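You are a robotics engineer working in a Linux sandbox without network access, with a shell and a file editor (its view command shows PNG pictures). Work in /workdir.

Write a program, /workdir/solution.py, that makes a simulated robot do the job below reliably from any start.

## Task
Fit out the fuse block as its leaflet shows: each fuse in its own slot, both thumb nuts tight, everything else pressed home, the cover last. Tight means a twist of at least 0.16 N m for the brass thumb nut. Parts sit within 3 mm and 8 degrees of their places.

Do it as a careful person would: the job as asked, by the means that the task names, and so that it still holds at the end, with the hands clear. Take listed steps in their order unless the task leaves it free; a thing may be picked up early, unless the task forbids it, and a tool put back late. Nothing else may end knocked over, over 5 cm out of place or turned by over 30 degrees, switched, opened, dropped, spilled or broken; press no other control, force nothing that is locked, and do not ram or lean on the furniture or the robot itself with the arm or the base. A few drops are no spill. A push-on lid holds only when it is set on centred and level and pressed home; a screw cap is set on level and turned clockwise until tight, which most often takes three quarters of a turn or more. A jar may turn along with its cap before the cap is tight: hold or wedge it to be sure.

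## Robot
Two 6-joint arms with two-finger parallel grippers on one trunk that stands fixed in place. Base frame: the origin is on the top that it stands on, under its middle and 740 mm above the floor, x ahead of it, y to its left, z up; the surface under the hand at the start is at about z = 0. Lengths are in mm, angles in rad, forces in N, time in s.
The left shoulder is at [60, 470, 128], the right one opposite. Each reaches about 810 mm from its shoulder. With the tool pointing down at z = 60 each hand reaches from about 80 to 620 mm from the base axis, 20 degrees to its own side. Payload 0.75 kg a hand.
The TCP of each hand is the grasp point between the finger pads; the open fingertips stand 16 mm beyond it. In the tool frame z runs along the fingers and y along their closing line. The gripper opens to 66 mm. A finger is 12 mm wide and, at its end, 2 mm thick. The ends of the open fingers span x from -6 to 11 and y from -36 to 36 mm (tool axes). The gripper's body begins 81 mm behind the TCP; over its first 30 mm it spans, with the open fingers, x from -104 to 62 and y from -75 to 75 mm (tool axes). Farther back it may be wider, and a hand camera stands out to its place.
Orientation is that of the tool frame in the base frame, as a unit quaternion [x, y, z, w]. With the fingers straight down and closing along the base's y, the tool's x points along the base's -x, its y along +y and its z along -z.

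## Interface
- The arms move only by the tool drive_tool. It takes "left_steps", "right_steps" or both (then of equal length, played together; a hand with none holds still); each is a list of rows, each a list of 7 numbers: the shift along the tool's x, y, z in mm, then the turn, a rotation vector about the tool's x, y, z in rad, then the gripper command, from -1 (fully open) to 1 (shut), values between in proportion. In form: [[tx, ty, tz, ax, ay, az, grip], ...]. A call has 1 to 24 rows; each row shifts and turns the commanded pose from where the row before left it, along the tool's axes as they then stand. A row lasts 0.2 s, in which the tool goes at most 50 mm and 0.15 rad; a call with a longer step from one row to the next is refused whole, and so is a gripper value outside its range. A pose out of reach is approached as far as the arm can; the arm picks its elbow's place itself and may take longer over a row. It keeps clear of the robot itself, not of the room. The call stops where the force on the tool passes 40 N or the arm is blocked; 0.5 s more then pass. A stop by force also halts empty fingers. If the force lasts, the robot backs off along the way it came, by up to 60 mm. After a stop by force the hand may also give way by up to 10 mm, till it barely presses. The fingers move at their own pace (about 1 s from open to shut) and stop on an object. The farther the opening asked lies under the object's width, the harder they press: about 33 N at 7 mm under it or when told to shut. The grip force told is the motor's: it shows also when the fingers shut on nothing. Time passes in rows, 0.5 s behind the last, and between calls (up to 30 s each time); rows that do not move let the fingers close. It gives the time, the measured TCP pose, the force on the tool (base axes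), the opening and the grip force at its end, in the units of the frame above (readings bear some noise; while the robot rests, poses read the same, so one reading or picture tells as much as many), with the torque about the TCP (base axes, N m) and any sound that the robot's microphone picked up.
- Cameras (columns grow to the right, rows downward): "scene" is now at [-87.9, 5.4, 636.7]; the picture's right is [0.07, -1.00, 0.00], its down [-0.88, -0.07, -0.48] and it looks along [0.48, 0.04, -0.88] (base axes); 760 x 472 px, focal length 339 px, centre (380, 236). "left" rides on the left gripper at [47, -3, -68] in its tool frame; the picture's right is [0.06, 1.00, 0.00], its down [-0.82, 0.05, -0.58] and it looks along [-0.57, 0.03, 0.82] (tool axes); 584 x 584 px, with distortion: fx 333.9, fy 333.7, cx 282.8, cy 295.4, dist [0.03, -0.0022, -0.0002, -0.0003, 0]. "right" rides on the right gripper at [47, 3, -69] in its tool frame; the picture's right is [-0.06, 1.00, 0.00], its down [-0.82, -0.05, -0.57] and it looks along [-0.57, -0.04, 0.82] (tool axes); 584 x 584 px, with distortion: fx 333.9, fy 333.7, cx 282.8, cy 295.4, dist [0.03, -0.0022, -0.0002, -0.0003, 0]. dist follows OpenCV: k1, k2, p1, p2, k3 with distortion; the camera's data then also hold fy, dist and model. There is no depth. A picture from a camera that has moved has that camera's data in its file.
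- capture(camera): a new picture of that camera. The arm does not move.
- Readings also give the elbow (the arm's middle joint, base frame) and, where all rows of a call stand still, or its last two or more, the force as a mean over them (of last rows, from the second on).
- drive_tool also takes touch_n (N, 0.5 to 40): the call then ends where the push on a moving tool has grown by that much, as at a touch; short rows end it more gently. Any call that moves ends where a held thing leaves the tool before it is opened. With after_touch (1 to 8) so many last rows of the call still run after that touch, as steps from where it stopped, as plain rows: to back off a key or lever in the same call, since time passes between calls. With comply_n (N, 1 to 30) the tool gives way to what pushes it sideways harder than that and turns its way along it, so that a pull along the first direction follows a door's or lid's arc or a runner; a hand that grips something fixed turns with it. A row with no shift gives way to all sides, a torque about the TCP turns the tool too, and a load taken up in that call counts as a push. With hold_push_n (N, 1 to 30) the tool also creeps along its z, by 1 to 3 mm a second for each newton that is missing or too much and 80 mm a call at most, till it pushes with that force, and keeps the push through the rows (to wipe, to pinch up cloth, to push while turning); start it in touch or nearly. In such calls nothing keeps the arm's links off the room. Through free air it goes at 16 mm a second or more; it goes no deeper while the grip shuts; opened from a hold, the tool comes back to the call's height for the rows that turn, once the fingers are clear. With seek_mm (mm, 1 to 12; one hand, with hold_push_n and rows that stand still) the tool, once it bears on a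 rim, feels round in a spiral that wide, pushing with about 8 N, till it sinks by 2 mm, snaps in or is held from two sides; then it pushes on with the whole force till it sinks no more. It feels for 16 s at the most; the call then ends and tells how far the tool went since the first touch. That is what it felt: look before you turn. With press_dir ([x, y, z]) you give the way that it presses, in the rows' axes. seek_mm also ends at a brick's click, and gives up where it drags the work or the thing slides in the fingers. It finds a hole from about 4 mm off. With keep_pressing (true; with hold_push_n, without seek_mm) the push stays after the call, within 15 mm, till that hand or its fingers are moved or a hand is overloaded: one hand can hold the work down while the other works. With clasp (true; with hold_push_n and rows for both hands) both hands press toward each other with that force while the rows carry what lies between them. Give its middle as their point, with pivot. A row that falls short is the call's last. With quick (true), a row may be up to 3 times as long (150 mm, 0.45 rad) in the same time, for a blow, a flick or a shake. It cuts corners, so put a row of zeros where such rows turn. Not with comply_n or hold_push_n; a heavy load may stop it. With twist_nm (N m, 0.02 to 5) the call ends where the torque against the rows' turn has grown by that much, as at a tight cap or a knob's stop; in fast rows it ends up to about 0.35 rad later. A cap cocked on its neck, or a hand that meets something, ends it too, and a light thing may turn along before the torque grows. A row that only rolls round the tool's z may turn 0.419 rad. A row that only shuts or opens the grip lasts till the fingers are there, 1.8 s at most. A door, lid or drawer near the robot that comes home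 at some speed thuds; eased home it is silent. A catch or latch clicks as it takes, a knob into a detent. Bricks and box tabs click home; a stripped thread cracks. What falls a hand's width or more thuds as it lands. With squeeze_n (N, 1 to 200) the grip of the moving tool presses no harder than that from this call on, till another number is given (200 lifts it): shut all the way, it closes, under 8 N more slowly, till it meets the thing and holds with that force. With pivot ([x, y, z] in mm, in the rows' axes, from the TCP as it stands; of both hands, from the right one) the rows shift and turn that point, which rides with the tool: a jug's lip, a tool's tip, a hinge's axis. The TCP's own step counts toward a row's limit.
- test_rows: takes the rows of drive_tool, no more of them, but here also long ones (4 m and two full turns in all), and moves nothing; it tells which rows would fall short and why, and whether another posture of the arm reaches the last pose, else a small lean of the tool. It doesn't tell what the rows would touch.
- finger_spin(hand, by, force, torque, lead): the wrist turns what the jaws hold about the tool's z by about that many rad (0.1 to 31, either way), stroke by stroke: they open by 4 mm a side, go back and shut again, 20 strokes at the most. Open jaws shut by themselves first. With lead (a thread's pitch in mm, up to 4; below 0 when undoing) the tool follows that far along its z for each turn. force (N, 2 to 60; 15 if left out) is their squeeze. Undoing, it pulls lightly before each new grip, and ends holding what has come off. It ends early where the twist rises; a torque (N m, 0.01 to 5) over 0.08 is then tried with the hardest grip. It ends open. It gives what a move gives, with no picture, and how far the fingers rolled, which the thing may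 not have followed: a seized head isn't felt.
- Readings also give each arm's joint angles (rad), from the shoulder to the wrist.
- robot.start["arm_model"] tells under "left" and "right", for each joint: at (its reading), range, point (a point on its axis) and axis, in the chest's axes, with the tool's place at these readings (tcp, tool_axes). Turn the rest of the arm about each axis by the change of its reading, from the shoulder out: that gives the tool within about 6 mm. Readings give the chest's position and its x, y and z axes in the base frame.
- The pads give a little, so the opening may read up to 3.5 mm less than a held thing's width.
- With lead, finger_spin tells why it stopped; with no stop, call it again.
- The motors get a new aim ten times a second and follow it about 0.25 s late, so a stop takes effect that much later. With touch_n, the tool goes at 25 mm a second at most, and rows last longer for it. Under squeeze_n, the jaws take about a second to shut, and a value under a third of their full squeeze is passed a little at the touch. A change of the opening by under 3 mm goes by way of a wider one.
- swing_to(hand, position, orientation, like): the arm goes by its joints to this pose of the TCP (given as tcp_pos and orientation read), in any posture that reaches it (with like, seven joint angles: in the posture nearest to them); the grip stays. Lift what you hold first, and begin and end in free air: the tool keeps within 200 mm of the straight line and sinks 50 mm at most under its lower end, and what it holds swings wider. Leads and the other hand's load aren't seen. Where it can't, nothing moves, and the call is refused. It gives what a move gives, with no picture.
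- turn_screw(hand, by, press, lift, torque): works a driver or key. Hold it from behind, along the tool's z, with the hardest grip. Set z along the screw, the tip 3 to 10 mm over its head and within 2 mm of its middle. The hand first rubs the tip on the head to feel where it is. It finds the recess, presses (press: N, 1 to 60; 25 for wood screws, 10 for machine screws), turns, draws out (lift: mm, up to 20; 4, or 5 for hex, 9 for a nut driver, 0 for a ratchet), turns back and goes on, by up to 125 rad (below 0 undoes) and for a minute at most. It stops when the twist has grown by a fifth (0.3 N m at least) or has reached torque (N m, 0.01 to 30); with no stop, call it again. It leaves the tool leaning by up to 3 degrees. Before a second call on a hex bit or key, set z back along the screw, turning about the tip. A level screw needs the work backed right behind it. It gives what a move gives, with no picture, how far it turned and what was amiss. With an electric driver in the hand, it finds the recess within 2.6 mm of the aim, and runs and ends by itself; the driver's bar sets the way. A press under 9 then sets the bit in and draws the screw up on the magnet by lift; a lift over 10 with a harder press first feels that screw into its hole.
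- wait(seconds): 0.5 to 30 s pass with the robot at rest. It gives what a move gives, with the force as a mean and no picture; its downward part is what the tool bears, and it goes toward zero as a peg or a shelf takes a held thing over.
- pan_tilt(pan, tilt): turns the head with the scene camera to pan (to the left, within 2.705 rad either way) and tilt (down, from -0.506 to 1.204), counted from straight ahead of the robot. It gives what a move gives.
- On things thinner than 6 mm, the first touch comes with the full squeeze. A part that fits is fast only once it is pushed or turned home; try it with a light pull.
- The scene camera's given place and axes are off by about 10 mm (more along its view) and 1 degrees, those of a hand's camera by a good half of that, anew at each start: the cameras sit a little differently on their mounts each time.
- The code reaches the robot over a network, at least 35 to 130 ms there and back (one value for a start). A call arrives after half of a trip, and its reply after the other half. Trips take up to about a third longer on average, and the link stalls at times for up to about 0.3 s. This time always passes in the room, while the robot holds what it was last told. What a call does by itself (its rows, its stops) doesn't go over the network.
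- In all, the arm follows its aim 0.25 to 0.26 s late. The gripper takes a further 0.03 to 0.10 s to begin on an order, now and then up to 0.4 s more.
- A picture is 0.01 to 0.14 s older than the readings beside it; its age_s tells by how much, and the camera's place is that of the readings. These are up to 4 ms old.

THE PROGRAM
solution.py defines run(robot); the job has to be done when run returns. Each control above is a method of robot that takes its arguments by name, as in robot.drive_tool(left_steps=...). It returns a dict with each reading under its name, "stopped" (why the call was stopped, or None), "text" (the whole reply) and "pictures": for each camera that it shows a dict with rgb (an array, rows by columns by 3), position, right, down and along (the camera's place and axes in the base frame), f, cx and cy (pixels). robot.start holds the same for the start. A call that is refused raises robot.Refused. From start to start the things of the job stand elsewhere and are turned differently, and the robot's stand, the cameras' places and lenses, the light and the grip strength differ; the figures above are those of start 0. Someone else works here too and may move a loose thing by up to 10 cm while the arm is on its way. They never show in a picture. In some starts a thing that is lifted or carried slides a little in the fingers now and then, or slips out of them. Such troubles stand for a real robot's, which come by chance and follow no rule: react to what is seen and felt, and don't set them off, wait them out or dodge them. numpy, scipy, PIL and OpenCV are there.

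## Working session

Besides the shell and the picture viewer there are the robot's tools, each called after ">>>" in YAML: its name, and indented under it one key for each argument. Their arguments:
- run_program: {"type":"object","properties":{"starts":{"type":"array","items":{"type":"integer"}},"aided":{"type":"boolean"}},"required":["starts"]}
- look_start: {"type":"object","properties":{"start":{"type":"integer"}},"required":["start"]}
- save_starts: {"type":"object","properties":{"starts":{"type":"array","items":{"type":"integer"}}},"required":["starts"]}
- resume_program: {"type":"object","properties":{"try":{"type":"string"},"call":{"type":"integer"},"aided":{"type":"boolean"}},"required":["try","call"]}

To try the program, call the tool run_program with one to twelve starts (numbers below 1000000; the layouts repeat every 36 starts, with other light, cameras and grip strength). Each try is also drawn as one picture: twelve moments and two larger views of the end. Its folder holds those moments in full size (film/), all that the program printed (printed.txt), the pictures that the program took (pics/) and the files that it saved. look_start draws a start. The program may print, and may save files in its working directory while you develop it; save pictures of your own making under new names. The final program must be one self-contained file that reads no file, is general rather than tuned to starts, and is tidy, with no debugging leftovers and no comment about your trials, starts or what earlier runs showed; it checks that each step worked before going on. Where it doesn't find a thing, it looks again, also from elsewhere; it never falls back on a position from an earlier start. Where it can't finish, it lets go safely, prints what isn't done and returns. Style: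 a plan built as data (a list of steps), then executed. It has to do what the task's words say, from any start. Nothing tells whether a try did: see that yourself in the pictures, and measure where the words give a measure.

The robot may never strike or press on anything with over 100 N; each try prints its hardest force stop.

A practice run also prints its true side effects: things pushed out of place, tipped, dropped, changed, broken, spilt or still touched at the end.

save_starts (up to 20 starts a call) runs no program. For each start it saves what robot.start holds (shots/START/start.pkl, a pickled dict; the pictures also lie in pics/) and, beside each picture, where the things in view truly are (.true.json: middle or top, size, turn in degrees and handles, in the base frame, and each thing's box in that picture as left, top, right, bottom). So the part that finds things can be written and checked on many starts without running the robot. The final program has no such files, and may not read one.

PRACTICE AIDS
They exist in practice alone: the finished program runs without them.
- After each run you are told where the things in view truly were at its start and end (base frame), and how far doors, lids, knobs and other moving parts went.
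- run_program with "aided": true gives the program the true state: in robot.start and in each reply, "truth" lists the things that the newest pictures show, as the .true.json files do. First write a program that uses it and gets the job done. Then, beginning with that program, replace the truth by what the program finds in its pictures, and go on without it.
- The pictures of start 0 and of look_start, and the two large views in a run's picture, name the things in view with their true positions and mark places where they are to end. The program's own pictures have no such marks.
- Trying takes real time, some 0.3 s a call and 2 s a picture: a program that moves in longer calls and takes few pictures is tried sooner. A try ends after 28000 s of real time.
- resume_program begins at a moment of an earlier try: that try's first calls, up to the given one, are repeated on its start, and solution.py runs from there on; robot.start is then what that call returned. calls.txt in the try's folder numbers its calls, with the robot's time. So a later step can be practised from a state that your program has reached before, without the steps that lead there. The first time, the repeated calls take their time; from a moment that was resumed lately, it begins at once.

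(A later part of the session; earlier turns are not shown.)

```bash
cd /workdir; cat src/p1_base.py src/p2_arm.py src/p3_vision.py
```

```text
"""Fit out the fuse block: strip, thumb nuts, boots, fuses, relays, flasher, cover.

Lengths are in mm and angles in rad. A pose is a 4 x 4 matrix, in the base frame unless its name says otherwise.
"""
from contextlib import suppress
from dataclasses import dataclass, replace
from functools import cached_property, partial
from itertools import product

import cv2
import numpy as np
from scipy.spatial.transform import Rotation

cv2.setNumThreads(1)
PI = np.pi
DEG = PI / 180


class Setback(Exception):
    """A step did not work out; the message says what was seen or felt."""


class Lost(Setback):
    """A part is not found, wherever the hands look."""


# ---------------------------------------------------------------- poses

def shift(x=0.0, y=0.0, z=0.0):
    pose = np.eye(4)
    pose[:3, 3] = x, y, z
    return pose


def turn(x=0.0, y=0.0, z=0.0):
    pose = np.eye(4)
    pose[:3, :3] = cv2.Rodrigues(np.array([x, y, z], float))[0]
    return pose


def inv(pose):
    out = np.eye(4)
    out[:3, :3] = pose[:3, :3].T
    out[:3, 3] = -pose[:3, 3] @ pose[:3, :3]
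    return out


def apply(pose, points):
    return np.asarray(points, float) @ pose[:3, :3].T + pose[:3, 3]


def rotvec(pose):
    return Rotation.from_matrix(pose[:3, :3]).as_rotvec()


def nudge(pose, step):
    """The pose shifted by step[:3] and turned about its own origin by step[3:], both along the outer axes."""
    out = turn(*step[3:]) @ pose
    out[:3, 3] = pose[:3, 3] + step[:3]
    return out


def gap(start, end):
    """The step for which nudge(start, step) is end."""
    return np.r_[end[:3, 3] - start[:3, 3], rotvec(end[:3, :3] @ start[:3, :3].T)]


def heading(pose):
    return np.arctan2(pose[1, 0], pose[0, 0])


def wrap(angle, period=2 * PI):
    return (angle + period / 2) % period - period / 2


def norm(vectors):
    return np.sqrt(np.einsum("...i,...i", vectors, vectors))


def apart(a, b):
    return norm((a - b)[..., :2])


def jacobian(function, x, step=1e-2):
    value = function(x)
    return value, np.array([function(x + step * unit) - value for unit in np.eye(len(x))]).T / step


DOWN = turn(y=PI)
LEVER = np.array([1, 1, 1, 200, 200, 200.0])   # weighs shifts against turns
# ---------------------------------------------------------------- arm

MOVING_JOINTS = [0, 1, 3, 4, 5, 6]
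UPPER_ARM = np.array([59.55, 0, 300.0])
FOREARM = 300.0
HAND_LENGTH = 199.7
FULL_OPENING = 66.0
FOOT, FOOT_BULGE = 122, 138   # how near to its axis an arm lets its fingers come, on the table and higher up
STIFFNESS = np.array([43, 265, 227, 10, 37, 10.4]) * 1000   # of the joints, N mm a rad


class Chain:
    """Kinematics of one arm: waist, shoulder, elbow and a spherical wrist."""

    def __init__(self, model, chest):
        self.shoulder = np.array(model["point"][1]) + chest
        self.sense = np.sign(model["axis"][0][2])
        self.limits = np.array(model["range"])[MOVING_JOINTS]

    def frames(self, q):
        """The frames of waist, shoulder, elbow, forearm roll, wrist, hand roll and TCP."""
        steps = (shift(*self.shoulder) @ turn(z=self.sense * q[0]), turn(y=q[1]), shift(*UPPER_ARM) @ turn(y=q[2]),
                 shift(z=FOREARM) @ turn(z=self.sense * q[3]), turn(y=q[4]), turn(z=self.sense * q[5]),
                 shift(z=HAND_LENGTH))
        frames = [steps[0]]
        for step in steps[1:]:
            frames.append(frames[-1] @ step)
        return frames

    def pose(self, q):
        return self.frames(q)[-1]

    def jacobian(self, q):
        frames = self.frames(q)
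        axes = np.array([f[:3, 2] * self.sense if j in (0, 3, 5) else f[:3, 1] for j, f in enumerate(frames[:6])])
        levers = frames[6][:3, 3] - np.array([f[:3, 3] for f in frames[:6]])
        return np.vstack([np.cross(axes, levers).T, axes.T])

    def solve(self, pose):
        """Joint angles for the pose, with the elbow up and the wrist bent down; None if out of reach."""
        wrist = apply(pose, [0, 0, -HAND_LENGTH]) - self.shoulder
        upper, span = norm(UPPER_ARM), norm(wrist)
        if not 150 < span < upper + FOREARM - 10:
            return None
        azimuth = np.arctan2(wrist[1], wrist[0])
        slope = np.arctan2(norm(wrist[:2]), wrist[2])
        shoulder = (slope - np.arccos((upper ** 2 + span ** 2 - FOREARM ** 2) / (2 * upper * span))
                    - np.arctan2(UPPER_ARM[0], UPPER_ARM[2]))
        forearm = slope + np.arccos((FOREARM ** 2 + span ** 2 - upper ** 2) / (2 * FOREARM * span))
        rest = (turn(z=azimuth) @ turn(y=forearm)).T @ pose
        return np.array([self.sense * azimuth, shoulder, forearm - shoulder, self.sense * np.arctan2(rest[1, 2], rest[0, 2]),
                         np.arccos(np.clip(rest[2, 2], -1, 1)), self.sense * np.arctan2(rest[2, 1], -rest[2, 0])])


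class Arm:
    """One arm with its hand camera. q holds the motors' readings; the true joints lie at q + offsets."""

    def __init__(self, robot, side):
        self.robot, self.side = robot, side
        start = robot.start
        self.chain = Chain(start["arm_model"][side], np.array([0, 0, round(start["chest position"][2])]))
        self.offsets = np.zeros(6)
        self.lag = np.zeros(6)   # aim minus reading, for each joint
        self.bias = np.zeros(6)   # what the lag has been beyond the expected
        self.adrift = True       # whether the lag is only guessed, as after a stop
        self.grip = -1.0
        self.sounds = ""   # all that was heard since this was last emptied
        self.read(start)
        self.given_mount = inv(self.chain.pose(self.q)) @ given_pose(start["pictures"][side])
        self.mount = self.given_mount
        self.table_colour = None   # as this hand's camera sees it

    def read(self, reply):
        read_pose = shift(*reply[self.side + "_tcp_pos"])
        read_pose[:3, :3] = Rotation.from_quat(reply[self.side + "_orientation"]).as_matrix()
        q = np.array(reply[self.side + "_joint angles"])[MOVING_JOINTS]
        weights = np.array([15, 15, 15, 1500, 1500, 1500])   # the pose's reading refines the joints' coarser ones
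        matrix = np.vstack([self.chain.jacobian(q) * weights[:, None], 1000 * np.eye(6)])
        wanted = np.r_[gap(self.chain.pose(q), read_pose) * weights, np.zeros(6)]
        self.q = q + np.linalg.lstsq(matrix, wanted, rcond=None)[0]
        self.opening = reply[self.side + "_opening"]
        self.sounds += str(reply.get("heard", ""))
        self.reply = reply  #DBG

    def pose(self, q=None):
        return self.chain.pose((self.q if q is None else q) + self.offsets)

    def solve(self, pose):
        """The readings at which the hand has the pose; None if it is out of reach or beyond a joint's range."""
        q = self.chain.solve(pose)
        return None if q is None or self.leeway(q - self.offsets) < 0.03 else q - self.offsets

    def leeway(self, q):
        """How far the posture is from the joints' limits, from a folded elbow and from a straight wrist."""
        return min(np.min(q - self.chain.limits[:, 0]), np.min(self.chain.limits[:, 1] - q), 2.65 - q[2], q[4] - 0.1)

    def nearest(self, pose):
        """The readings for the pose, which is drawn toward the middle of the arm's range till it is in reach."""
        outward = (pose[:3, 3] - self.chain.shoulder) * [1, 1, 0]
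        for pull in np.linspace(0, 350 - norm(outward), 20):
            q = self.solve(shift(*outward / norm(outward) * pull) @ pose)
            if q is not None:
                return q
        return None

    def from_foot(self, pose, opening):
        """How far the nearer finger stands from the axis of the arm's foot."""
        return apart(apply(pose, [[0, -opening / 2, 0], [0, opening / 2, 0]]), self.chain.shoulder).min()

    def upward(self, pose):
        """The way up from the pose, for a mm of height. Near the arm's foot it leads outward too."""
        outward = (pose[:3, 3] - self.chain.shoulder) * [1, 1, 0]
        return outward / norm(outward) * np.clip((FOOT_BULGE + 30 - norm(outward)) / 20, 0, 0.7) + [0, 0, 1]

    def lifted(self, pose, height):
        near = np.clip(100 - pose[2, 3], 0, min(height, 60))
        return shift(*self.upward(pose) * near + [0, 0, height - near]) @ pose

    def look(self):
        return View(self.robot.capture(camera=self.side)["pictures"][self.side], self, self.q)

    def rows(self, aims):
        """Rows that lead the commanded pose through the given joint aims."""
        rows, last = [], self.q + self.lag
        for aim in aims:
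            if len(rows) and np.abs(aim - last).max() < 1e-6:
                continue
            for count in range(1, 60):
                poses = [self.chain.pose(last + (aim - last) * i / count) for i in range(count + 1)]
                steps = [inv(a) @ b for a, b in zip(poses, poses[1:])]
                if all(norm(s[:3, 3]) < 45 and norm(rotvec(s)) < 0.145 for s in steps):
                    break
            rows += [[*map(float, s[:3, 3]), *map(float, rotvec(s)), self.grip] for s in steps]
            last = aim
        return rows

    def drive(self, aims, rest=0, **options):
        """Goes through the aims, then rests for some rows. Gives the reason for a stop, or None."""
        rows = self.rows(aims) + [[0.0] * 6 + [self.grip]] * rest
        return self.play(rows, aims[-1] if len(aims) else self.q + self.lag, **options)

    def play(self, rows, aim, **options):
        for first in range(0, len(rows), 24):
            reply = self.robot.drive_tool(**{self.side + "_steps": rows[first:first + 24]}, **options)
            self.read(reply)
            if reply["stopped"]:
                self.lose_aim()
                return reply["stopped"]
        self.lag = aim - self.q
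        return None

    def lose_aim(self):
        self.bias, self.adrift = np.zeros(6), True
        self.lag = self.expected_lag(self.q, 0)

    def set_opening(self, opening, **options):
        self.grip = float(np.clip(1 - 2 * opening / FULL_OPENING, -1, 1))
        return self.drive([], rest=1, **options)

    def expected_lag(self, q, direction):
        """How far each joint trails its aim: by its sag, and by its friction in the direction of travel."""
        reach = norm((self.chain.frames(q)[4][:3, 3] - self.chain.shoulder)[:2])
        sag = np.array([0, -0.047 * reach, -10.5, 0, 0, 0])
        friction = np.array([4.5, 0.028 * reach, 9.0, 2.5, 2.0, 4.0])
        return (sag + friction * direction) / 1000 + self.bias

    def swing(self, q):
        """Goes to the joint angles by the joints, which also makes the commanded pose known."""
        self.bias = np.zeros(6)
        aim = q + self.expected_lag(q, 0)
        pose = self.chain.pose(aim)
        try:
            self.read(self.robot.swing_to(hand=self.side, position=pose[:3, 3].tolist(),
                                          orientation=Rotation.from_matrix(pose[:3, :3]).as_quat().tolist(),
                                          like=np.insert(aim, 2, 0).tolist()))
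            self.lag, self.adrift = aim - self.q, False
        except self.robot.Refused:
            self.lose_aim()

    def move(self, pose, speed=25.0, learn=True):
        """One steady move to the pose, leading each joint by its lag."""
        goal = self.nearest(pose)
        if goal is None or np.abs(goal - self.q).max() > 1:
            raise Setback(f"the {self.side} arm is at the end of its range")
        before, way = self.q, goal - self.q
        direction = np.sign(way) * (np.abs(way) > [0.001, 0.0015, 0.002, 0.002, 0.002, 0.004])
        lead = self.expected_lag(goal, direction)
        count = int(np.clip(norm(gap(self.pose(), pose) * LEVER) / (0.2 * speed) + 1.5, 1, 20))
        self.check(self.drive([before + lead + way * i / count for i in range(count + 1)]))
        if learn:
            self.bias += 0.5 * np.abs(direction) * np.clip(goal - self.q, -0.01, 0.01)

    def rise(self, height):
        self.move(self.lifted(self.pose(), height), 70, learn=False)

    def miss(self, pose):
        """How far the TCP lies from the pose, the height counting less."""
        return norm((self.pose() - pose)[:3, 3] * [1, 1, 0.3])

    def settle(self, pose, tolerance=1.1):
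        """Moves through free air to the pose, and again while the TCP lies beyond the tolerance."""
        for count in range(6):
            if self.adrift:
                self.swing(self.q)
            self.move(pose)
            if self.miss(pose) < (tolerance if count < 2 else 2.2):
                return
            self.adrift = self.miss(pose) > 5
        raise Setback(f"the {self.side} hand does not settle where it is sent")

    def press(self, force):
        """Bears down where the tool stands, beyond the joints' friction."""
        load = self.chain.jacobian(self.q)[2] * -force / STIFFNESS
        self.drive([self.q + load + self.expected_lag(self.q, np.array([0, 1, 0, 0, 0, 0]) * (force > 0))], rest=1)

    def seek(self, force, width):
        """Feels round for a hole below, and pushes into it."""
        if not self.drive([], 2, hold_push_n=force, seek_mm=width, press_dir=(-self.pose()[2, :3]).tolist()):
            self.swing(self.q)

    def roll(self, angle, step, **options):
        """Rolls the tool about its z in rows of that step. Gives the reason for a stop, or None."""
        count = int(abs(angle) / step) + 1
        aim = self.q + self.lag + np.eye(6)[5] * angle * self.chain.sense
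        return self.play([[0.0] * 5 + [float(angle / count), self.grip]] * count, aim, **options)

    def follow(self, path, rest=1):
        """Travels through the postures."""
        if self.adrift:
            self.swing(self.q)
        self.bias = np.zeros(6)
        self.check(self.drive([q + self.expected_lag(q, 0) for q in path], rest))
        if self.miss(self.pose(path[-1])) > 40:
            note("fell far short", self.side, gap(self.pose(), self.pose(path[-1])), path[-1])  #DBG
            self.lose_aim()
            raise Setback(f"the {self.side} arm falls short")
        if norm(gap(self.pose(), self.pose(path[-1])) * LEVER) > 20:
            note("fell short", self.side, gap(self.pose(), self.pose(path[-1])), path[-1])  #DBG
            self.swing(path[-1])

    @property
    def snapped(self):
        """Whether a part was heard to snap in, and not to pop out after that."""
        return self.sounds.rfind("snap") > self.sounds.rfind("pop")

    def check(self, stop):
        if stop:
            raise Setback(f"the {self.side} arm {stop.split(';')[0]}")
# ---------------------------------------------------------------- pictures

def given_pose(picture):
    pose = shift(*picture["position"])
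    pose[:3, :3] = Rotation.from_matrix(np.array([picture["right"], picture["down"], picture["along"]]).T).as_matrix()
    return pose


def ramp(values, zero, one):
    return np.clip((values - zero) / (one - zero), 0, 1)


TABLE_COLOUR = np.array([0.78, 0.74, 0.62], np.float32)
PAINTS = {   # middle and half width of the hue (degrees), then the ranges of saturation and value
    "red": (0, 11, (0.42, 2), (0.2, 9)),
    "orange": (23, 9, (0.55, 2), (0.3, 9)),
    "copper": (21, 10, (0.4, 0.75), (0.2, 9)),
    "wood": (32, 9, (0.42, 0.8), (0.3, 9)),
    "brass": (41, 12, (0.5, 2), (0.1, 9)),
    "yellow": (49, 9, (0.45, 2), (0.45, 9)),
    "green": (155, 25, (0.28, 2), (0.15, 9)),
    "blue": (218, 16, (0.42, 2), (0.2, 9)),
    "purple": (284, 24, (0.22, 2), (0.15, 9)),
    "white": (45, 45, (0.045, 0.15), (0.55, 9)),
    "paper": (0, 360, (-1, 0.15), (0.6, 9)),
    "grey": (0, 360, (-1, 0.145), (0.35, 9)),
    "black": (0, 360, (-1, 0.6), (-1, 0.42)),
}


class View:
    """A picture of a hand camera with its lens and the posture in which it was taken."""

    def __init__(self, picture, arm, q):
        self.rgb, self.arm, self.q, self.opening = picture["rgb"], arm, q, arm.opening
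        self.focal = np.array([picture["f"], picture.get("fy", picture["f"])])
        self.centre = np.array([picture["cx"], picture["cy"]])
        self.dist = np.array(picture.get("dist", np.zeros(5)), float)
        self.paints, self.place, self.placed_with = {}, None, None

    @property
    def hand(self):
        return self.arm.pose(self.q)

    @property
    def pose(self):
        if self.placed_with is not self.arm.mount:   # each calibration brings a new mount
            self.placed_with, self.place = self.arm.mount, self.hand @ self.arm.mount
        return self.place

    @cached_property
    def fingers(self):
        return finger_mask(self)

    @cached_property
    def tones(self):
        return np.log(blur(self.rgb, 0.6) + 25)

    @cached_property
    def hsv(self):
        """The picture's colours under a light in which the table has its usual colour."""
        def lit(image, table):
            return cv2.cvtColor(np.float32(image * TABLE_COLOUR / table), cv2.COLOR_RGB2HSV)

        image = blur(self.rgb, 0.7)
        bare = cv2.inRange(lit(image[::4, ::4], self.arm.table_colour), (30, 0.15, 0.4), (65, 0.34, 1.2)) > 0
        return lit(image, np.median(image[::4, ::4][bare], 0) if bare.mean() > 0.06 else self.arm.table_colour)

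    def table_colour(self):
        pixels = self.rgb[::4, ::4][~self.fingers[::4, ::4]]
        return np.median(pixels[pixels.sum(1) >= np.percentile(pixels.sum(1), 35)], 0).astype(np.float32)

    def paint(self, name):
        """From 0 to 255, how much each pixel has that colour, or one of several."""
        if name not in self.paints and " " in name:
            self.paints[name] = np.max([self.paint(one) for one in name.split()], 0)
        if name not in self.paints:
            middle, half, (pale, strong), (dark, light) = PAINTS[name]
            hue, saturation, value = cv2.split(self.hsv)
            soft = 0.03 if strong < 0.2 else 0.1
            self.paints[name] = np.uint8(
                255 * ramp(np.abs(wrap(hue - middle, 360)), 1.25 * half, 0.75 * half)
                * ramp(saturation, pale - soft, pale + soft) * ramp(saturation, strong + soft, strong - soft)
                * ramp(value, dark - 0.08, dark + 0.08) * ramp(value, light + 0.15, light - 0.15))
        return self.paints[name]

    def project(self, points, pose=None):
        local = apply(inv(self.pose if pose is None else pose), points)
        x, y = np.moveaxis(local[..., :2] / np.maximum(local[..., 2:], 1.0), -1, 0)
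        k1, k2, p1, p2, k3 = self.dist
        r2 = np.minimum(x * x + y * y, 4.0)
        scale = 1 + r2 * (k1 + r2 * (k2 + r2 * k3))
        return np.stack([x * scale + 2 * p1 * x * y + p2 * (r2 + 2 * x * x),
                         y * scale + 2 * p2 * x * y + p1 * (r2 + 2 * y * y)], -1) * self.focal + self.centre

    def shows(self, pixels, border=8):
        """Which pixels lie in the picture and beside the hand's own fingers."""
        size = np.array(self.rgb.shape[1::-1])
        cells = np.clip(np.int32(pixels), 0, size - 1)
        return np.all((pixels > border) & (pixels < size - border), -1) & ~self.fingers[cells[..., 1], cells[..., 0]]

    def from_above(self, image, xs, ys, height):
        """The image as seen straight from above on a level plane: rows follow xs, columns ys."""
        pixels = self.project(np.stack(np.broadcast_arrays(xs[:, None], ys[None], height), -1))
        return sample(image, pixels)


def sample(image, pixels):
    """The image's values at an array of pixels."""
    count = pixels.size // 2
    table = np.zeros((count // 512 + 1, 512, 2), np.float32)
    table.reshape(-1, 2)[:count] = pixels.reshape(-1, 2)
    values = cv2.remap(image, table, None, cv2.INTER_LINEAR, borderMode=cv2.BORDER_REPLICATE)
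    return values.reshape(-1, *image.shape[2:])[:count].reshape(pixels.shape[:-1] + image.shape[2:])


def blur(image, sigma):
    return cv2.GaussianBlur(np.asarray(image, np.float32), (0, 0), sigma)


def find_edges(image, pixels, normals, reach):
    """The steepest rise of the image along each normal: its place and its steepness (0 where there is none)."""
    steps = np.arange(-reach - 1, reach + 1.01, 0.5)
    values = sample(image, pixels[:, None] + normals[:, None] * steps[None, :, None])
    slopes, steps = values[:, 2:] - values[:, :-2], steps[1:-1]
    best = np.clip(np.argmax(slopes * (1 - 0.3 * (steps / reach) ** 2), 1), 1, len(steps) - 2)
    before, peak, after = (slopes[np.arange(len(best)), best + k] for k in (-1, 0, 1))
    inside = np.all((pixels > reach) & (pixels < np.array(image.shape[1::-1]) - reach - 1), 1)
    found = inside & (peak >= before) & (peak >= after)
    offset = steps[best] + 0.25 * (before - after) / np.minimum(before - 2 * peak + after, -1e-3)
    return pixels + normals * offset[:, None], np.where(found, np.maximum(peak, 0), 0)


def align(view, image, camera, points, tangents, normals, reaches, prior, contrast=12.0):
    """Moves a camera pose till the model's edges, bright on their normals' side, lie on those of the image.

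    Gives the pose, its information matrix (for steps scaled by LEVER) and which points found their edge.
    """
    first = camera
    for reach in reaches:
        pixels = view.project(points, camera)
        along = view.project(points + 0.1 * tangents, camera) - pixels
        across = along[:, ::-1] * [1, -1] / np.maximum(norm(along), 1e-9)[:, None]
        across *= np.sign(np.sum((view.project(points + 0.1 * normals, camera) - pixels) * across, 1))[:, None]
        edges, steepness = find_edges(image, pixels, across, reach)
        for _ in range(3):
            misses, slopes = jacobian(
                lambda step: np.sum((view.project(points, nudge(camera, step / LEVER)) - edges) * across, 1), np.zeros(6))
            weights = np.clip(steepness / contrast - 0.3, 0, 1) / (1 + (misses / (0.2 * reach)) ** 2)
            information = slopes.T @ (slopes * weights[:, None])
            pull = prior * gap(first, camera) * LEVER
            step = np.linalg.solve(information + prior * np.eye(6), -slopes.T @ (weights * misses) - pull)
            camera = nudge(camera, step / LEVER)
    return camera, information, (weights > 0) & (np.abs(misses) < 1)


# ---------------------------------------------------------------- the block's printed top and the fingers

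BLOCK_TOP = 40.0
LABEL_X, FUSE_X, FUSE_YS = -40.6, -24.0, 76.0 - 23.0 * np.arange(6)
SOCKET_X, RELAY_YS, FLASHER_Y = 21.8, (69.05, 25.0), -21.05


def block_print():
    """The printed rectangles in the block's frame: x, y, length, width and whether they are light (1) or dark (-1)."""
    shapes = []
    for y in FUSE_YS:
        shapes += [(FUSE_X, y, 23.9, 10.75, 1), (LABEL_X, y, 6.0, 16.3, 1)]
        shapes += [(FUSE_X + side * 4.63, y, 6.6, 2.1, -1) for side in (-1, 1)]
    for y in (*RELAY_YS, FLASHER_Y):
        shapes.append((SOCKET_X, y, 32.2, 32.2, 1))
    for side in (-1, 1):
        shapes.append((SOCKET_X, FLASHER_Y + side * 6.0, 7.2, 2.1, -1))
        for y in RELAY_YS:
            shapes += [(SOCKET_X, y + side * 8.42, 7.2, 2.1, -1), (SOCKET_X + side * 8.42, y, 2.1, 7.2, -1)]
    return shapes


def print_edges():
    points, normals = [], []
    for (x, y, length, width, light), side, axis in product(block_print(), (-1, 1), (0, 1)):
        outward, along = np.eye(3)[axis] * side, np.eye(3)[1 - axis]
        depth, span = (length, width) if axis == 0 else (width, length)
        count = int(span / 2.5)
        for i in range(count):
            points.append([x, y, 0] + outward * depth / 2 + along * ((i + 0.5) / count - 0.5) * (span - 1.5))
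            normals.append(-light * outward)
    return np.array(points), np.cross(normals, [0, 0, 1]), np.array(normals)


PRINT_EDGES = print_edges()


def search_block(view):
    """A first guess at the block's pose, from matching its print over the table."""
    def detail(image):
        return blur(image, 1) - blur(image, 5)

    xs, ys = np.arange(60.0, 460), np.arange(-260.0, 260)
    brightness = np.log(view.rgb.max(-1).astype(np.float32) + 20)
    best = (0, None)
    for height in BLOCK_TOP + np.array([-16, -8, 0, 8, 16]):
        top = np.clip(detail(view.from_above(brightness, xs, ys, height)), -0.15, 0.15)
        for yaw in np.arange(-12, 13, 3) * DEG:
            pattern = np.zeros((130, 210), np.float32)
            for x, y, length, width, light in block_print():
                corners = apply(turn(z=yaw), [[x + a * length / 2, y + b * width / 2, 0]
                                              for a, b in ((1, 1), (1, -1), (-1, -1), (-1, 1))])
                cv2.fillConvexPoly(pattern, np.int32((corners[:, 1::-1] + [105, 65]) * 16), float(light > 0), shift=4)
            _, score, _, (column, row) = cv2.minMaxLoc(cv2.matchTemplate(top, detail(pattern), cv2.TM_CCORR))
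            if score > best[0]:
                best = score, shift(xs[row + 65], ys[column + 105], height) @ turn(z=yaw)
    return best[1]


def finger_outline(opening):
    """Points, tangents and outward normals of the fingers' outline near their tips, in the tool frame."""
    lines = (([-2.48, 0.06, 15.1], [-10.2, 1.08, -18.9], 18), ([-0.5, 0, 17.1], [6.8, 0, 17.1], 8),
             ([8.81, 2.16, 14.1], [17.56, 9.42, -18.9], 18))
    points, tangents = [], []
    for side, (start, end, count) in product((-1, 1), lines):
        line = (np.linspace(start, end, count) + [0, opening / 2, 0]) * [1, side, 1]
        points.append(line)
        tangents.append(np.tile((line[-1] - line[0]) / norm(line[-1] - line[0]), (count, 1)))
    points = np.vstack(points)
    return points, np.vstack(tangents), np.c_[points[:, 0] - 4, 0 * points[:, 1], 5 + 0 * points[:, 2]]


def finger_mask(view):
    """True where the picture shows the hand's own fingers."""
    mask = np.zeros(view.rgb.shape[:2], np.uint8)
    corners = np.array([[-3, -0.5, 18], [9.3, -0.5, 18], [-3, 3, 18], [9.3, 3, 18],
                        [-18, 0, -45], [26, 0, -45], [-18, 24, -45], [26, 24, -45]])
    for side in (-1, 1):
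        pixels = view.project((corners + [0, view.opening / 2, 0]) * [1, side, 1], view.arm.mount)
        cv2.fillConvexPoly(mask, cv2.convexHull(np.int32(pixels)), 1)
    return mask > 0


def sight_block(view, block, share):
    """The camera's pose in the block's frame and its information, or None if too little of the print shows."""
    camera = inv(block) @ view.pose
    free = view.shows(view.project(PRINT_EDGES[0], camera))
    if free.sum() < 100:
        return None
    camera, information, found = align(view, blur(view.rgb.max(-1), 0.7), camera,
                                       *(part[free] for part in PRINT_EDGES), (8, 5, 3, 2, 2), 1e-3)
    return (camera, information) if found.sum() > max(100, share * free.sum()) else None


def sight_fingers(views):
    """The camera's pose in the tool frame and its information, from pictures taken with open fingers."""
    image = blur(np.percentile([view.rgb.mean(-1) for view in views], 85, axis=0), 0.8)
    outline = finger_outline(np.mean([view.opening for view in views]))
    camera, information, found = align(views[0], image, views[0].arm.given_mount, *outline, (45, 25, 12, 6, 3, 3), 0.02)
    return (camera, information) if found.mean() > 0.7 else None


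class Calibration:
    """Fits the block's pose, the joints' offsets and the cameras' mounts to all sightings so far."""

    SPREAD = np.r_[[0.03] * 6, [4.0] * 3, [0.008] * 3]   # of an arm's offsets and of its camera's mount

    def __init__(self, arms):
        self.arms, self.block = arms, None
        self.sightings, self.fingers = [], {}
        self.values = np.zeros(3 + 12 * len(arms))

    @staticmethod
    def whiten(information, floor):
        """The root of the information once a floor of uncertainty (mm) is added to the picture's own."""
        covariance = 2 * np.linalg.inv(information + 1e-3 * np.eye(6)) + floor ** 2 * np.eye(6)
        return np.linalg.cholesky(np.linalg.inv(covariance)).T

    def add_block(self, view, search=False):
        guess = search_block(view) if search else self.block
        sighting = sight_block(view, guess, 0.7 if search else 0.45)
        if sighting is None:
            return False
        if self.block is None:
            self.values[:3] = guess[0, 3], guess[1, 3], heading(guess) * 200
        self.sightings.append((view.arm, view.q, sighting[0], self.whiten(sighting[1], 0.35)))
        self.update()
        return True

    def add_fingers(self, views):
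        sighting = sight_fingers(views)
        if sighting is not None:
            self.fingers[views[0].arm] = sighting[0], self.whiten(sighting[1], 0.1)
        return sighting is not None

    def misfit(self, values):
        self.block = shift(values[0], values[1], BLOCK_TOP) @ turn(z=values[2] / 200)
        for arm, own in zip(self.arms, values[3:].reshape(-1, 12) * self.SPREAD):
            arm.offsets, arm.mount = own[:6], nudge(arm.given_mount, own[6:])
        to_block = inv(self.block)
        parts = [values[3:]]
        parts += [root @ (gap(seen, arm.mount) * LEVER) for arm, (seen, root) in self.fingers.items()]
        parts += [root @ (gap(seen, to_block @ arm.pose(q) @ arm.mount) * LEVER) for arm, q, seen, root in self.sightings]
        return np.concatenate(parts)

    def update(self):
        for _ in range(2):
            misses, slopes = jacobian(self.misfit, self.values, 1e-3)
            self.values -= np.linalg.lstsq(slopes, misses, rcond=None)[0]
        self.misfit(self.values)
```

```bash
cd /workdir; cat src/p4_shapes.py src/p5_room.py src/p6_parts.py src/p7_search.py
```

```text
# ---------------------------------------------------------------- shapes and their fit to pictures

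class Solid:
    """A convex solid between two level outlines, with sample points along its edges."""

    def __init__(self, outline, low, high, taper=1.0, paint=None, at=np.eye(4)):
        count = len(outline)
        foot = apply(at, np.c_[outline, np.full(count, low)])
        top = apply(at, np.c_[np.array(outline) * taper, np.full(count, high)])
        self.corners, self.paint = np.vstack([foot, top]), paint
        sides = np.cross(np.roll(foot, -1, 0) - foot, top - foot)
        sides /= norm(sides)[:, None]
        up = at[:3, 2]
        self.normals = np.vstack([sides, up, -up])
        self.levels = np.max(self.corners @ self.normals.T, 0)
        samples = []
        for i in range(count):
            after = (i + 1) % count
            for start, end, face, soft in ((foot[i], foot[after], -up, 0), (top[i], top[after], up, 0),
                                           (foot[i], top[i], sides[i - 1], count > 4)):
                length = norm(end - start)
                pieces = int(np.clip(length / 2.2 + 0.5, 0, 4 if soft else 12))
                for share in (np.arange(pieces) + 0.5) / max(pieces, 1):
                    samples.append([*(start + share * (end - start)), *(end - start) / length, *sides[i], *face, soft,
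                                    min(length / pieces, 4)])
        self.points, self.tangents, self.face_a, self.face_b, rest = np.split(np.float32(samples), [3, 6, 9, 12], 1)
        self.sharp, self.lengths = rest[:, 0] == 0, rest[:, 1]

    def hides(self, points, eye):
        """Which points lie behind or inside the solid, as seen from the eye."""
        height = points @ self.normals.T - self.levels + 0.05
        rate = (eye - points) @ self.normals.T
        cross = -height / np.where(np.abs(rate) < 1e-9, 1e-9, rate)
        return np.max(np.where(rate < 0, cross, 0), -1) < np.min(np.where(rate >= 0, cross, 1), -1)


def box(length, width, low, high, **options):
    return Solid(np.array([[1, 1], [-1, 1], [-1, -1], [1, -1]]) * [length / 2, width / 2], low, high, **options)


def drum(radius, low, high, **options):
    angles = np.linspace(0, 2 * PI, max(12, int(2 * radius)), endpoint=False)
    return Solid(radius * np.c_[np.cos(angles), np.sin(angles)], low, high, **options)


def apply_each(poses, points):
    return np.einsum("nij,nj->ni", poses[:, :3, :3], points) + poses[:, :3, 3]


def visible_edges(view, solids, poses, screens):
    """For each solid, the edge points that the view shows of each pose.

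    Gives the solid and for each point: its pose's number, its pixel, the pixel's step for a mm outward, whether it
    lies on the outline, and the length of edge for which it stands.
    """
    eye = view.pose[:3, 3]
    eyes = np.einsum("nji,nj->ni", poses[:, :3, :3], eye - poses[:, :3, 3])
    for solid in solids:
        front_a, front_b = (eyes @ face.T > np.sum(solid.points * face, 1) for face in (solid.face_a, solid.face_b))
        which, point = np.nonzero((front_a ^ front_b) | (front_a & solid.sharp))
        if solid is not solids[0]:
            free = ~solids[0].hides(solid.points[point], eyes[which])
            which, point = which[free], point[free]
        points, rays = solid.points[point], eyes[which] - solid.points[point]
        across = np.cross(solid.tangents[point], rays) / norm(rays)[:, None]
        foreshortening = norm(across) + 1e-6
        across *= (np.sign(np.sum(across * (solid.face_a + solid.face_b)[point], 1)) / foreshortening)[:, None]
        placed = apply_each(poses[which], points)
        pixels = view.project(placed)
        shown = view.shows(pixels)
        for screen in screens:
            shown &= ~screen.hides(placed, eye)
        yield (solid, which, pixels, view.project(apply_each(poses[which], points + across)) - pixels,
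               (front_a ^ front_b)[which, point], solid.lengths[point] * foreshortening * shown)


def likeness(views, solids, poses, reach, screens):
    """For each pose, the length of edge that the views bear out within the reach, and the length that they show."""
    borne, shown = np.zeros(len(poses)), np.zeros(len(poses))
    for view in views:
        for solid, which, pixels, outward, rim, length in visible_edges(view, solids, poses, screens):
            step = outward * np.maximum(reach, 0.8 / (norm(outward) + 1e-6))[:, None]
            contrast = norm(sample(view.tones, pixels - step) - sample(view.tones, pixels + step))
            alike = contrast / (contrast + 0.12 + 0.1 * reach)
            if solid.paint:
                inside, outside = (sample(view.paint(solid.paint), pixels + side * step) / 255 for side in (-1, 1))
                alike = np.where(rim, 0.5 * alike + 0.8 * (inside - outside), (0.3 + 0.7 * alike) * np.minimum(inside, outside))
            length = np.where(rim, length, 0.5 * length) * (1 if solid.paint else 0.6)
            borne += np.bincount(which, alike * length, len(poses))
            shown += np.bincount(which, length, len(poses))
    return borne, shown


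def fit(solids, views, starts, spread, axes=np.eye(4), screens=(), doubt=None, effort=500):
    """Moves a shape from its starting poses, by about the spread along and about the axes, to where it fits the views.

    The better starts are kept and searched round ever more finely. Gives the best pose and its match, which is
    about 0.6 for clear edges and under 0.3 for none.
    """
    random = np.random.default_rng(0)
    poses, spread = np.array(starts).reshape(-1, 4, 4), np.array(spread, float)
    middle, corners = solids[0].corners.mean(0), np.vstack([solid.corners for solid in solids])
    blur_mm = max(spread[:3].max(), 0.5 * norm(corners - middle).max() * spread[3:].max())
    for stage, fineness in enumerate(np.geomspace(1, 0.1 / max(blur_mm, 0.5), 10)):
        brood = max(4, effort // len(poses))
        steps = random.normal(size=(len(poses), brood, 6)) * spread * fineness * (np.arange(brood) > 0)[:, None]
        steps = (steps.reshape(-1, 2, 3) @ axes[:3, :3].T).reshape(-1, 6)
        tried = np.repeat(poses, brood, 0)
        centres = tried[:, :3, :3] @ middle + tried[:, :3, 3] + steps[:, :3]
        tried[:, :3, :3] = Rotation.from_rotvec(steps[:, 3:]).as_matrix() @ tried[:, :3, :3]
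        tried[:, :3, 3] = centres - tried[:, :3, :3] @ middle
        borne, shown = likeness(views, solids, tried, np.clip(0.8 * blur_mm * fineness, 0.3, 0.7 * blur_mm + 0.3), screens)
        scores = borne - 0.27 * shown - (doubt(tried) if doubt else 0)
        best = np.arange(len(poses)) * brood + scores.reshape(-1, brood).argmax(1)
        best = best[np.argsort(-scores[best])][:max(1, int(len(poses) * (0.45 if len(poses) > 20 else 0.65)))]
        poses, effort = tried[best], max(120, int(effort * 0.8))
    return poses[0], borne[best[0]] / (shown[best[0]] + 10)
# ---------------------------------------------------------------- keeping clear; a thing is an array of its corners

STUD_XS, STUD_Y, STUD_TOP = (28.1, -28.1), -73.0, 28.5
REST_SIZE, LEAFLET_WIDTH = (124, 224, 14), 420


def cuboid(length, width, height, at):
    return apply(at, list(product((-length / 2, length / 2), (-width / 2, width / 2), (0, height))))


def column(radius, height, at):
    return apply(at, [[radius * np.cos(a), radius * np.sin(a), height] for a in np.arange(12) * PI / 6])


def robot_things():
    things = [column(50, 50, shift()), column(33, 400, shift()), column(31, 400, shift(-15))]
    for y in (-470, 470):
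        things += [column(103, 20, shift(60, y)), column(80, 150, shift(60, y)), cuboid(200, 140, 60, shift(-70, y))]
    return things


def block_things(block):
    foot = block @ shift(z=-BLOCK_TOP)
    things = [cuboid(*size, foot) for size in ((142, 258, 8), (118, 198, 14), (28, 240, 17), (108, 190, BLOCK_TOP))]
    return things + [column(3, STUD_TOP, block @ shift(x, STUD_Y)) for x in STUD_XS]


def leaflet_things(foot):
    """The leaflet, which leans back from its foot, as a flight of steps."""
    return [cuboid(200 - 0.7 * height, LEAFLET_WIDTH + 10, height + 22, foot @ shift(100 + 0.35 * height))
            for height in range(0, 265, 22)]


class Relief:
    """The height of the things over each point of the table, each thing widened by a margin."""

    CORNER = np.array([-200, -850])

    def __init__(self, things, margin=0):
        self.heights = np.zeros((1050, 1700), np.int16)
        for corners in sorted(things, key=lambda corners: corners[:, 2].max()):
            outline = cv2.convexHull(np.int32((corners[:, :2] - self.CORNER)[:, ::-1] * 16))
            top = round(corners[:, 2].max())
            cv2.fillConvexPoly(self.heights, outline, top, shift=4)
            if margin:
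                cv2.polylines(self.heights, [outline], True, top, 2 * margin, shift=4)

    def __call__(self, points):
        cells = np.clip(np.int32(points[..., :2] - self.CORNER + 0.5), 0, np.array(self.heights.shape) - 1)
        return self.heights[cells[..., 0], cells[..., 1]]

    def hides(self, points, eye):
        """Which points cannot be seen from the eye."""
        rays = (eye - points) / np.maximum(eye[2] - points[..., 2:], 1)
        return np.any([self(points + rise * rays) > points[..., 2] + rise for rise in (8, 16, 26, 45, 80, 120)], 0)


def lattice(low, high, pitch):
    """Points on the surface of a box."""
    axes = [np.linspace(a, b, int(np.ceil((b - a) / pitch)) + 1) for a, b in zip(low, high)]
    points = np.array(list(product(*axes)))
    return points[np.any((points == low) | (points == high), 1)]


def finger_points():
    """Points on the finger that lies toward the tool's +y, when the jaws are shut."""
    return np.array([[x, y, TIP[2] - depth] for depth in np.r_[0:20:4, 20:101:8]
                     for x in np.linspace(max(-2 - 0.24 * depth, -22), min(8.3 + 0.28 * depth, 26), 3)
                     for y in (0, min(2 + 0.28 * depth + 0.002 * depth ** 2, 28))])


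TIP = np.array([3.2, 0, 17])   # the middle of the fingers' ends, in the tool frame
FINGER = finger_points()
PALM = np.vstack([lattice([-25, -75, -115], [25, 75, -81], 17), lattice([34, -15, -95], [62, 15, -58], 15),
                  lattice([-104, -26, -160], [-25, 26, -111], 18), lattice([-40, -45, -215], [40, 45, -115], 25)])


def hand_points(opening):
    finger = FINGER + [0, opening / 2, 0]
    return np.vstack([finger, finger * [1, -1, 1], PALM])


class Room:
    """The things that a hand has to keep clear of."""

    MARGINS = (1, 4, 10, 22)

    def __init__(self, things):
        self.ground = Relief(things)
        self.widened = [Relief(things, margin) for margin in self.MARGINS]

    def margin(self, pose, points):
        """The widest margin that points in the tool frame keep; those near the fingertips may stand on things."""
        placed = apply(pose, points)
        heed = np.clip((TIP[2] - points[:, 2]) / 100, 0, 1)
        kept = 0
        for margin, relief in zip(self.MARGINS, self.widened):
            if np.any(placed[:, 2] + 0.3 < relief(placed) + heed * (margin + 3)):
                break
            kept = margin
        return kept

    def route(self, arm, goal, points):
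        """The postures that lead the points to the goal with the least close passing."""
        def risk(path):
            total = 0.0
            for start, end in zip([arm.q, *path], path):
                span = np.abs(end - start) @ [500, 500, 400, 150, 200, 100]
                shares = np.linspace(0, 1, int(span / 15) + 2)[1:]
                for share in shares:
                    pose = arm.pose(start + share * (end - start))
                    placed = apply(pose, points)
                    near, wide = (np.min(placed[:, 2] - relief(placed)) for relief in self.widened[1::2])
                    barred = pose[2, 3] < 120 and arm.from_foot(pose, arm.opening) < FOOT_BULGE
                    total += span / len(shares) * (1 + 30 * (wide < 25) + 300 * barred + 1000 * (near < 4))
            return total

        def raised(q, height):
            lifted = arm.nearest(arm.lifted(arm.pose(q), max(0, height - arm.pose(q)[2, 3])))
            return q if lifted is None or abs(lifted[5] - q[5]) > 1.5 else lifted

        paths = [[goal]] + [[raised(arm.q, height), raised(goal, height), goal] for height in (110, 160, 210, 270)]
        start, end = paths[3][:2]
        aside = arm.solve(pointing([270, 0.6 * arm.chain.shoulder[1], 250]))
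        paths.append([start, np.r_[aside[:5], start[5]], np.r_[aside[:5], end[5]], end, goal])
        return min(paths, key=risk)


def pointing(point, yaw=0.0, lean=0.0, toward=None):
    """A tool pose with the camera looking along the yaw, and the wrist leant toward a bearing (or along the yaw)."""
    toward = yaw if toward is None else toward
    return shift(*point) @ turn(z=toward) @ turn(y=lean) @ turn(z=yaw - toward) @ DOWN
# ---------------------------------------------------------------- the parts; each has its origin at its foot, z up as fitted

UPRIGHT, ON_SIDE, ON_END, ON_HEAD = np.eye(4), turn(x=PI / 2), turn(y=PI / 2), turn(x=PI)
ROUND = 12   # the number of turns about z that stand for all turns


@dataclass(eq=False)
class Kind:
    name: str
    shape: list           # its solids, the body first
    paint: str            # the colour by which it is searched for
    patch: tuple          # length, width and height of that colour as it lies
    sure: float           # the match from which a fit to pictures is taken for it
    turns: int            # how many turns about z leave it the same
    lies: tuple           # the ways in which it can rest, the usual one first
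    widths: tuple         # of the body, for fingers that close along x, y and z (0: not so)
    pinch: tuple          # how high the fingers take it, and how far their ends reach beyond that
    entry: float          # how high over its seat it meets the studs or the slots
    bite: float           # how far beyond that it is first sent
    push: float           # the force that snaps it home, in N (0: it only rests there)
    lean: float = 30      # how far the hand may lean to fit it, in degrees

    @cached_property
    def corners(self):
        return np.vstack([solid.corners for solid in self.shape] + [np.zeros(3)])

    @cached_property
    def middle(self):
        return self.shape[0].corners.mean(0)

    @cached_property
    def radius(self):
        return norm(self.corners[:, :2]).max()

    def laid(self, point, attitude):
        """The pose in that attitude that rests on the height of the point, with the body over it."""
        middle = apply(attitude, self.middle)
        return shift(*point - np.r_[middle[:2], apply(attitude, self.corners)[:, 2].min()]) @ attitude

    def things(self, pose):
        return [apply(pose, solid.corners) for solid in self.shape]


def blades(length, height, places, paint):
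    return [box(length, 0.8, 0, height, paint=paint, at=place) for place in places]


def fuse(colour):
    shape = [box(18.4, 5.8, 7.9, 19.8, paint=colour)] + blades(4.8, 7.9, [shift(-4.63), shift(4.63)], None)
    return Kind(f"{colour} fuse", shape, colour, (13, 13, 5), 0.4 if colour == "white" else 0.33, 2,
                (ON_SIDE, ON_HEAD, UPRIGHT, ON_END), (19, 6, 20), (15.5, 3.5), 7, 1.5, 20, lean=45)


STRIP = Kind("main fuse strip", [box(24, 18, 0, 14, paint="purple"), box(76, 16, 0, 1.6, paint="copper"),
                                 *(drum(4, 1.6, 1.7, at=shift(x)) for x in STUD_XS)],
             "purple", (20, 20, 12), 0.4, 2, (UPRIGHT, ON_HEAD, ON_SIDE), (0, 18, 14), (8, 4.5), 26, 5, 0)
NUT = Kind("thumb nut", [drum(11.8, 4, 13, paint="brass"), drum(3.2, 13, 13.1)],
           "brass", (22, 22, 12), 0.44, ROUND, (UPRIGHT, ON_HEAD, ON_SIDE), (23, 0, 9), (8.5, 4.5), 19, 5, 0)
BOOT = Kind("stud boot", [drum(7.5, 0, 15, taper=0.83, paint="red")],
            "red", (13, 13, 12), 0.59, ROUND, (UPRIGHT, ON_SIDE, ON_HEAD), (15, 0, 15), (8.5, 4.5), 10.5, 5, 15)
RELAY = Kind("relay", [box(28, 28, 11, 36.3, paint="black grey"),
                       *blades(6.3, 11, [turn(z=i * PI / 2) @ shift(y=8.42) for i in range(4)], None)],
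             "black grey", (28, 28, 34), 0.35, 4, (UPRIGHT, ON_SIDE, ON_HEAD), (28, 0, 0), (26, 7), 10.5, 1.5, 30)
FLASHER = Kind("flasher", [drum(14.7, 11, 44.5)],
               "grey", (27, 27, 45), 0.33, ROUND, (UPRIGHT, ON_SIDE, ON_HEAD), (29, 0, 0), (29, 8), 10.5, 1.5, 30, lean=0)
COVER = Kind("cover", [box(54.5, 12.8, 70.5, 95, paint="black"), box(197, 117, 0, 70.5)],
             "black", (54, 13, 92), 0.45, 2, (UPRIGHT,), (54.5, 13, 0), (83, 9), 26, 5, 27)
FUSES = [fuse(colour) for colour in ("red", "yellow", "orange", "green", "blue", "white")]
STANDING_FUSE = (19, 6, 18)   # its patch of colour
FLASHER_BLADES = blades(6.3, 11, [shift(y=-6), shift(y=6)], "brass")
# ---------------------------------------------------------------- finding things in pictures

def patch_filter(length, width, yaw, pitch):
    """Weights that give a patch's mean less that of a band round it. A patch as long as wide is round."""
    half = int((np.hypot(length, width) / 2 + 12) / pitch) + 1
    x, y = np.mgrid[-half:half + 1, -half:half + 1] * pitch
    along, across = np.cos(yaw) * x + np.sin(yaw) * y, np.cos(yaw) * y - np.sin(yaw) * x
    outside = (np.hypot(x, y) - length / 2 if length == width
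               else np.maximum(np.abs(along) - length / 2, np.abs(across) - width / 2))
    patch, band = outside <= 0, (outside > 4) & (outside <= 12)
    return np.float32(patch / patch.sum() - band / band.sum())


class Chart:
    """Several views laid over a stretch of the ground."""

    PITCH = 2

    def __init__(self, views, ground, low, high):
        grid = np.mgrid[low[0]:high[0]:self.PITCH, low[1]:high[1]:self.PITCH]
        self.points = np.dstack([*grid, ground(np.dstack(grid))]).astype(np.float32)
        self.views, lifted = views, self.points + [0, 0, 12]
        self.open = [(norm(lifted - view.pose[:3, 3]) < 2.4 * view.pose[2, 3]) & ~ground.hides(lifted, view.pose[:3, 3])
                     for view in views]

    def peaks(self, paint, patch, allowed, yaws=(0,), count=9):
        """The places, best first, where the views agree on a patch of the paint: (score, pose on the ground)."""
        painted, seen = np.zeros(self.points.shape[:2]), 0.3
        for view, in_sight in zip(self.views, self.open):
            pixels = view.project(self.points + [0, 0, patch[2]])
            in_sight = in_sight & view.shows(pixels)
            painted, seen = painted + sample(view.paint(paint), pixels) * in_sight, seen + in_sight
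        scores = np.array([cv2.filter2D(np.float32(painted / seen / 255), -1, patch_filter(*patch[:2], yaw, self.PITCH))
                           for yaw in yaws])
        best, found = scores.max(0) * allowed, []
        while len(found) < count and best.max() > 0.05:
            cell = np.unravel_index(np.argmax(best), best.shape)
            found.append((best[cell], shift(*self.points[cell]) @ turn(z=yaws[np.argmax(scores[:, cell[0], cell[1]])])))
            best[norm(self.points[..., :2] - self.points[cell][:2]) < 0.6 * max(patch[:2]) + 10] = 0
        return found


def best_views(views, point):
    return sorted(views, key=lambda view: norm(view.pose[:3, 3] - point) + 1000 * ~view.shows(view.project(point), 25))[:3]


def unrest(kind, ground, poses):
    """How far each pose is from one in which the part would rest: afloat or sunk, overhanging, or aslant on level ground."""
    points = np.vstack([kind.middle, kind.shape[0].points[::3], kind.corners])
    placed = np.swapaxes(poses[:, :3, :3] @ points.T, 1, 2) + poses[:, None, :3, 3]
    heights, below = placed[..., 2], ground(placed)
    afloat = np.abs(np.min(heights - below, 1))
    overhang = heights.min(1) - below[:, 0]
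    ups = np.abs(poses[:, 2, :3])
    slant = np.arccos(np.clip(np.maximum(ups[:, 2], norm(ups[:, :2]) if kind.turns == ROUND else ups[:, :2].max(1)), 0, 1))
    return 3 * np.maximum(afloat - 2.5, 0) + 6 * np.maximum(overhang - 2.5, 0) + 80 * slant * (np.ptp(below, axis=1) == 0)


def recognise(kind, views, point, ground, screens, any_way=False):
    """The pose near the point in which a part of the kind, lying as usual or in any way, fits best, and its match."""
    random = np.random.default_rng(0)
    lies, count, tilt = (kind.lies[:1] + kind.lies, 600, 0.35) if any_way else (kind.lies[:1], 40, 0)
    starts = []
    for i in range(count):
        spot = point + random.normal(size=3) * 2.5
        attitude = turn(*random.normal(size=2) * tilt * (i % 3 > 0)) @ turn(z=2 * PI * i / count) @ lies[i % len(lies)]
        starts.append(kind.laid(np.r_[spot[:2], ground(spot)], attitude))
    spread = [2, 2, 2, 0.2, 0.2, 0.2] if any_way else [2.5, 2.5, 1, 0, 0, 0.1]
    return fit(kind.shape, views, starts, spread, screens=screens, doubt=partial(unrest, kind, ground), effort=4000 if any_way else 500)


def identify(kind, views, point, ground, screens):
    """The pose of a part of the kind near the point, or None if there is none."""
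    pose, match = recognise(kind, views, point, ground, screens)
    note("level", kind.name, pose[:3, 3], match)  #DBG
    if match < 0.6 and len(kind.lies) > 1:
        other, other_match = recognise(kind, views, point, ground, screens, any_way=True)
        note("free", other[:3, 3], other[2, :3], other_match)  #DBG
        if other_match > match + (0.1 if match > 0.45 else 0.05):
            pose, match = other, max(match, other_match - 0.1)
    if match < kind.sure:
        return None
    if kind.turns == ROUND:
        pose = pose @ turn(z=np.arctan2(-pose[2, 0], pose[2, 1]))   # its x level, for the fingers to close along
    corners = apply(pose, kind.corners)
    return shift(z=np.clip(np.max(ground(corners) - corners[:, 2]), -3, 3) * (np.ptp(ground(corners)) == 0)) @ pose
```

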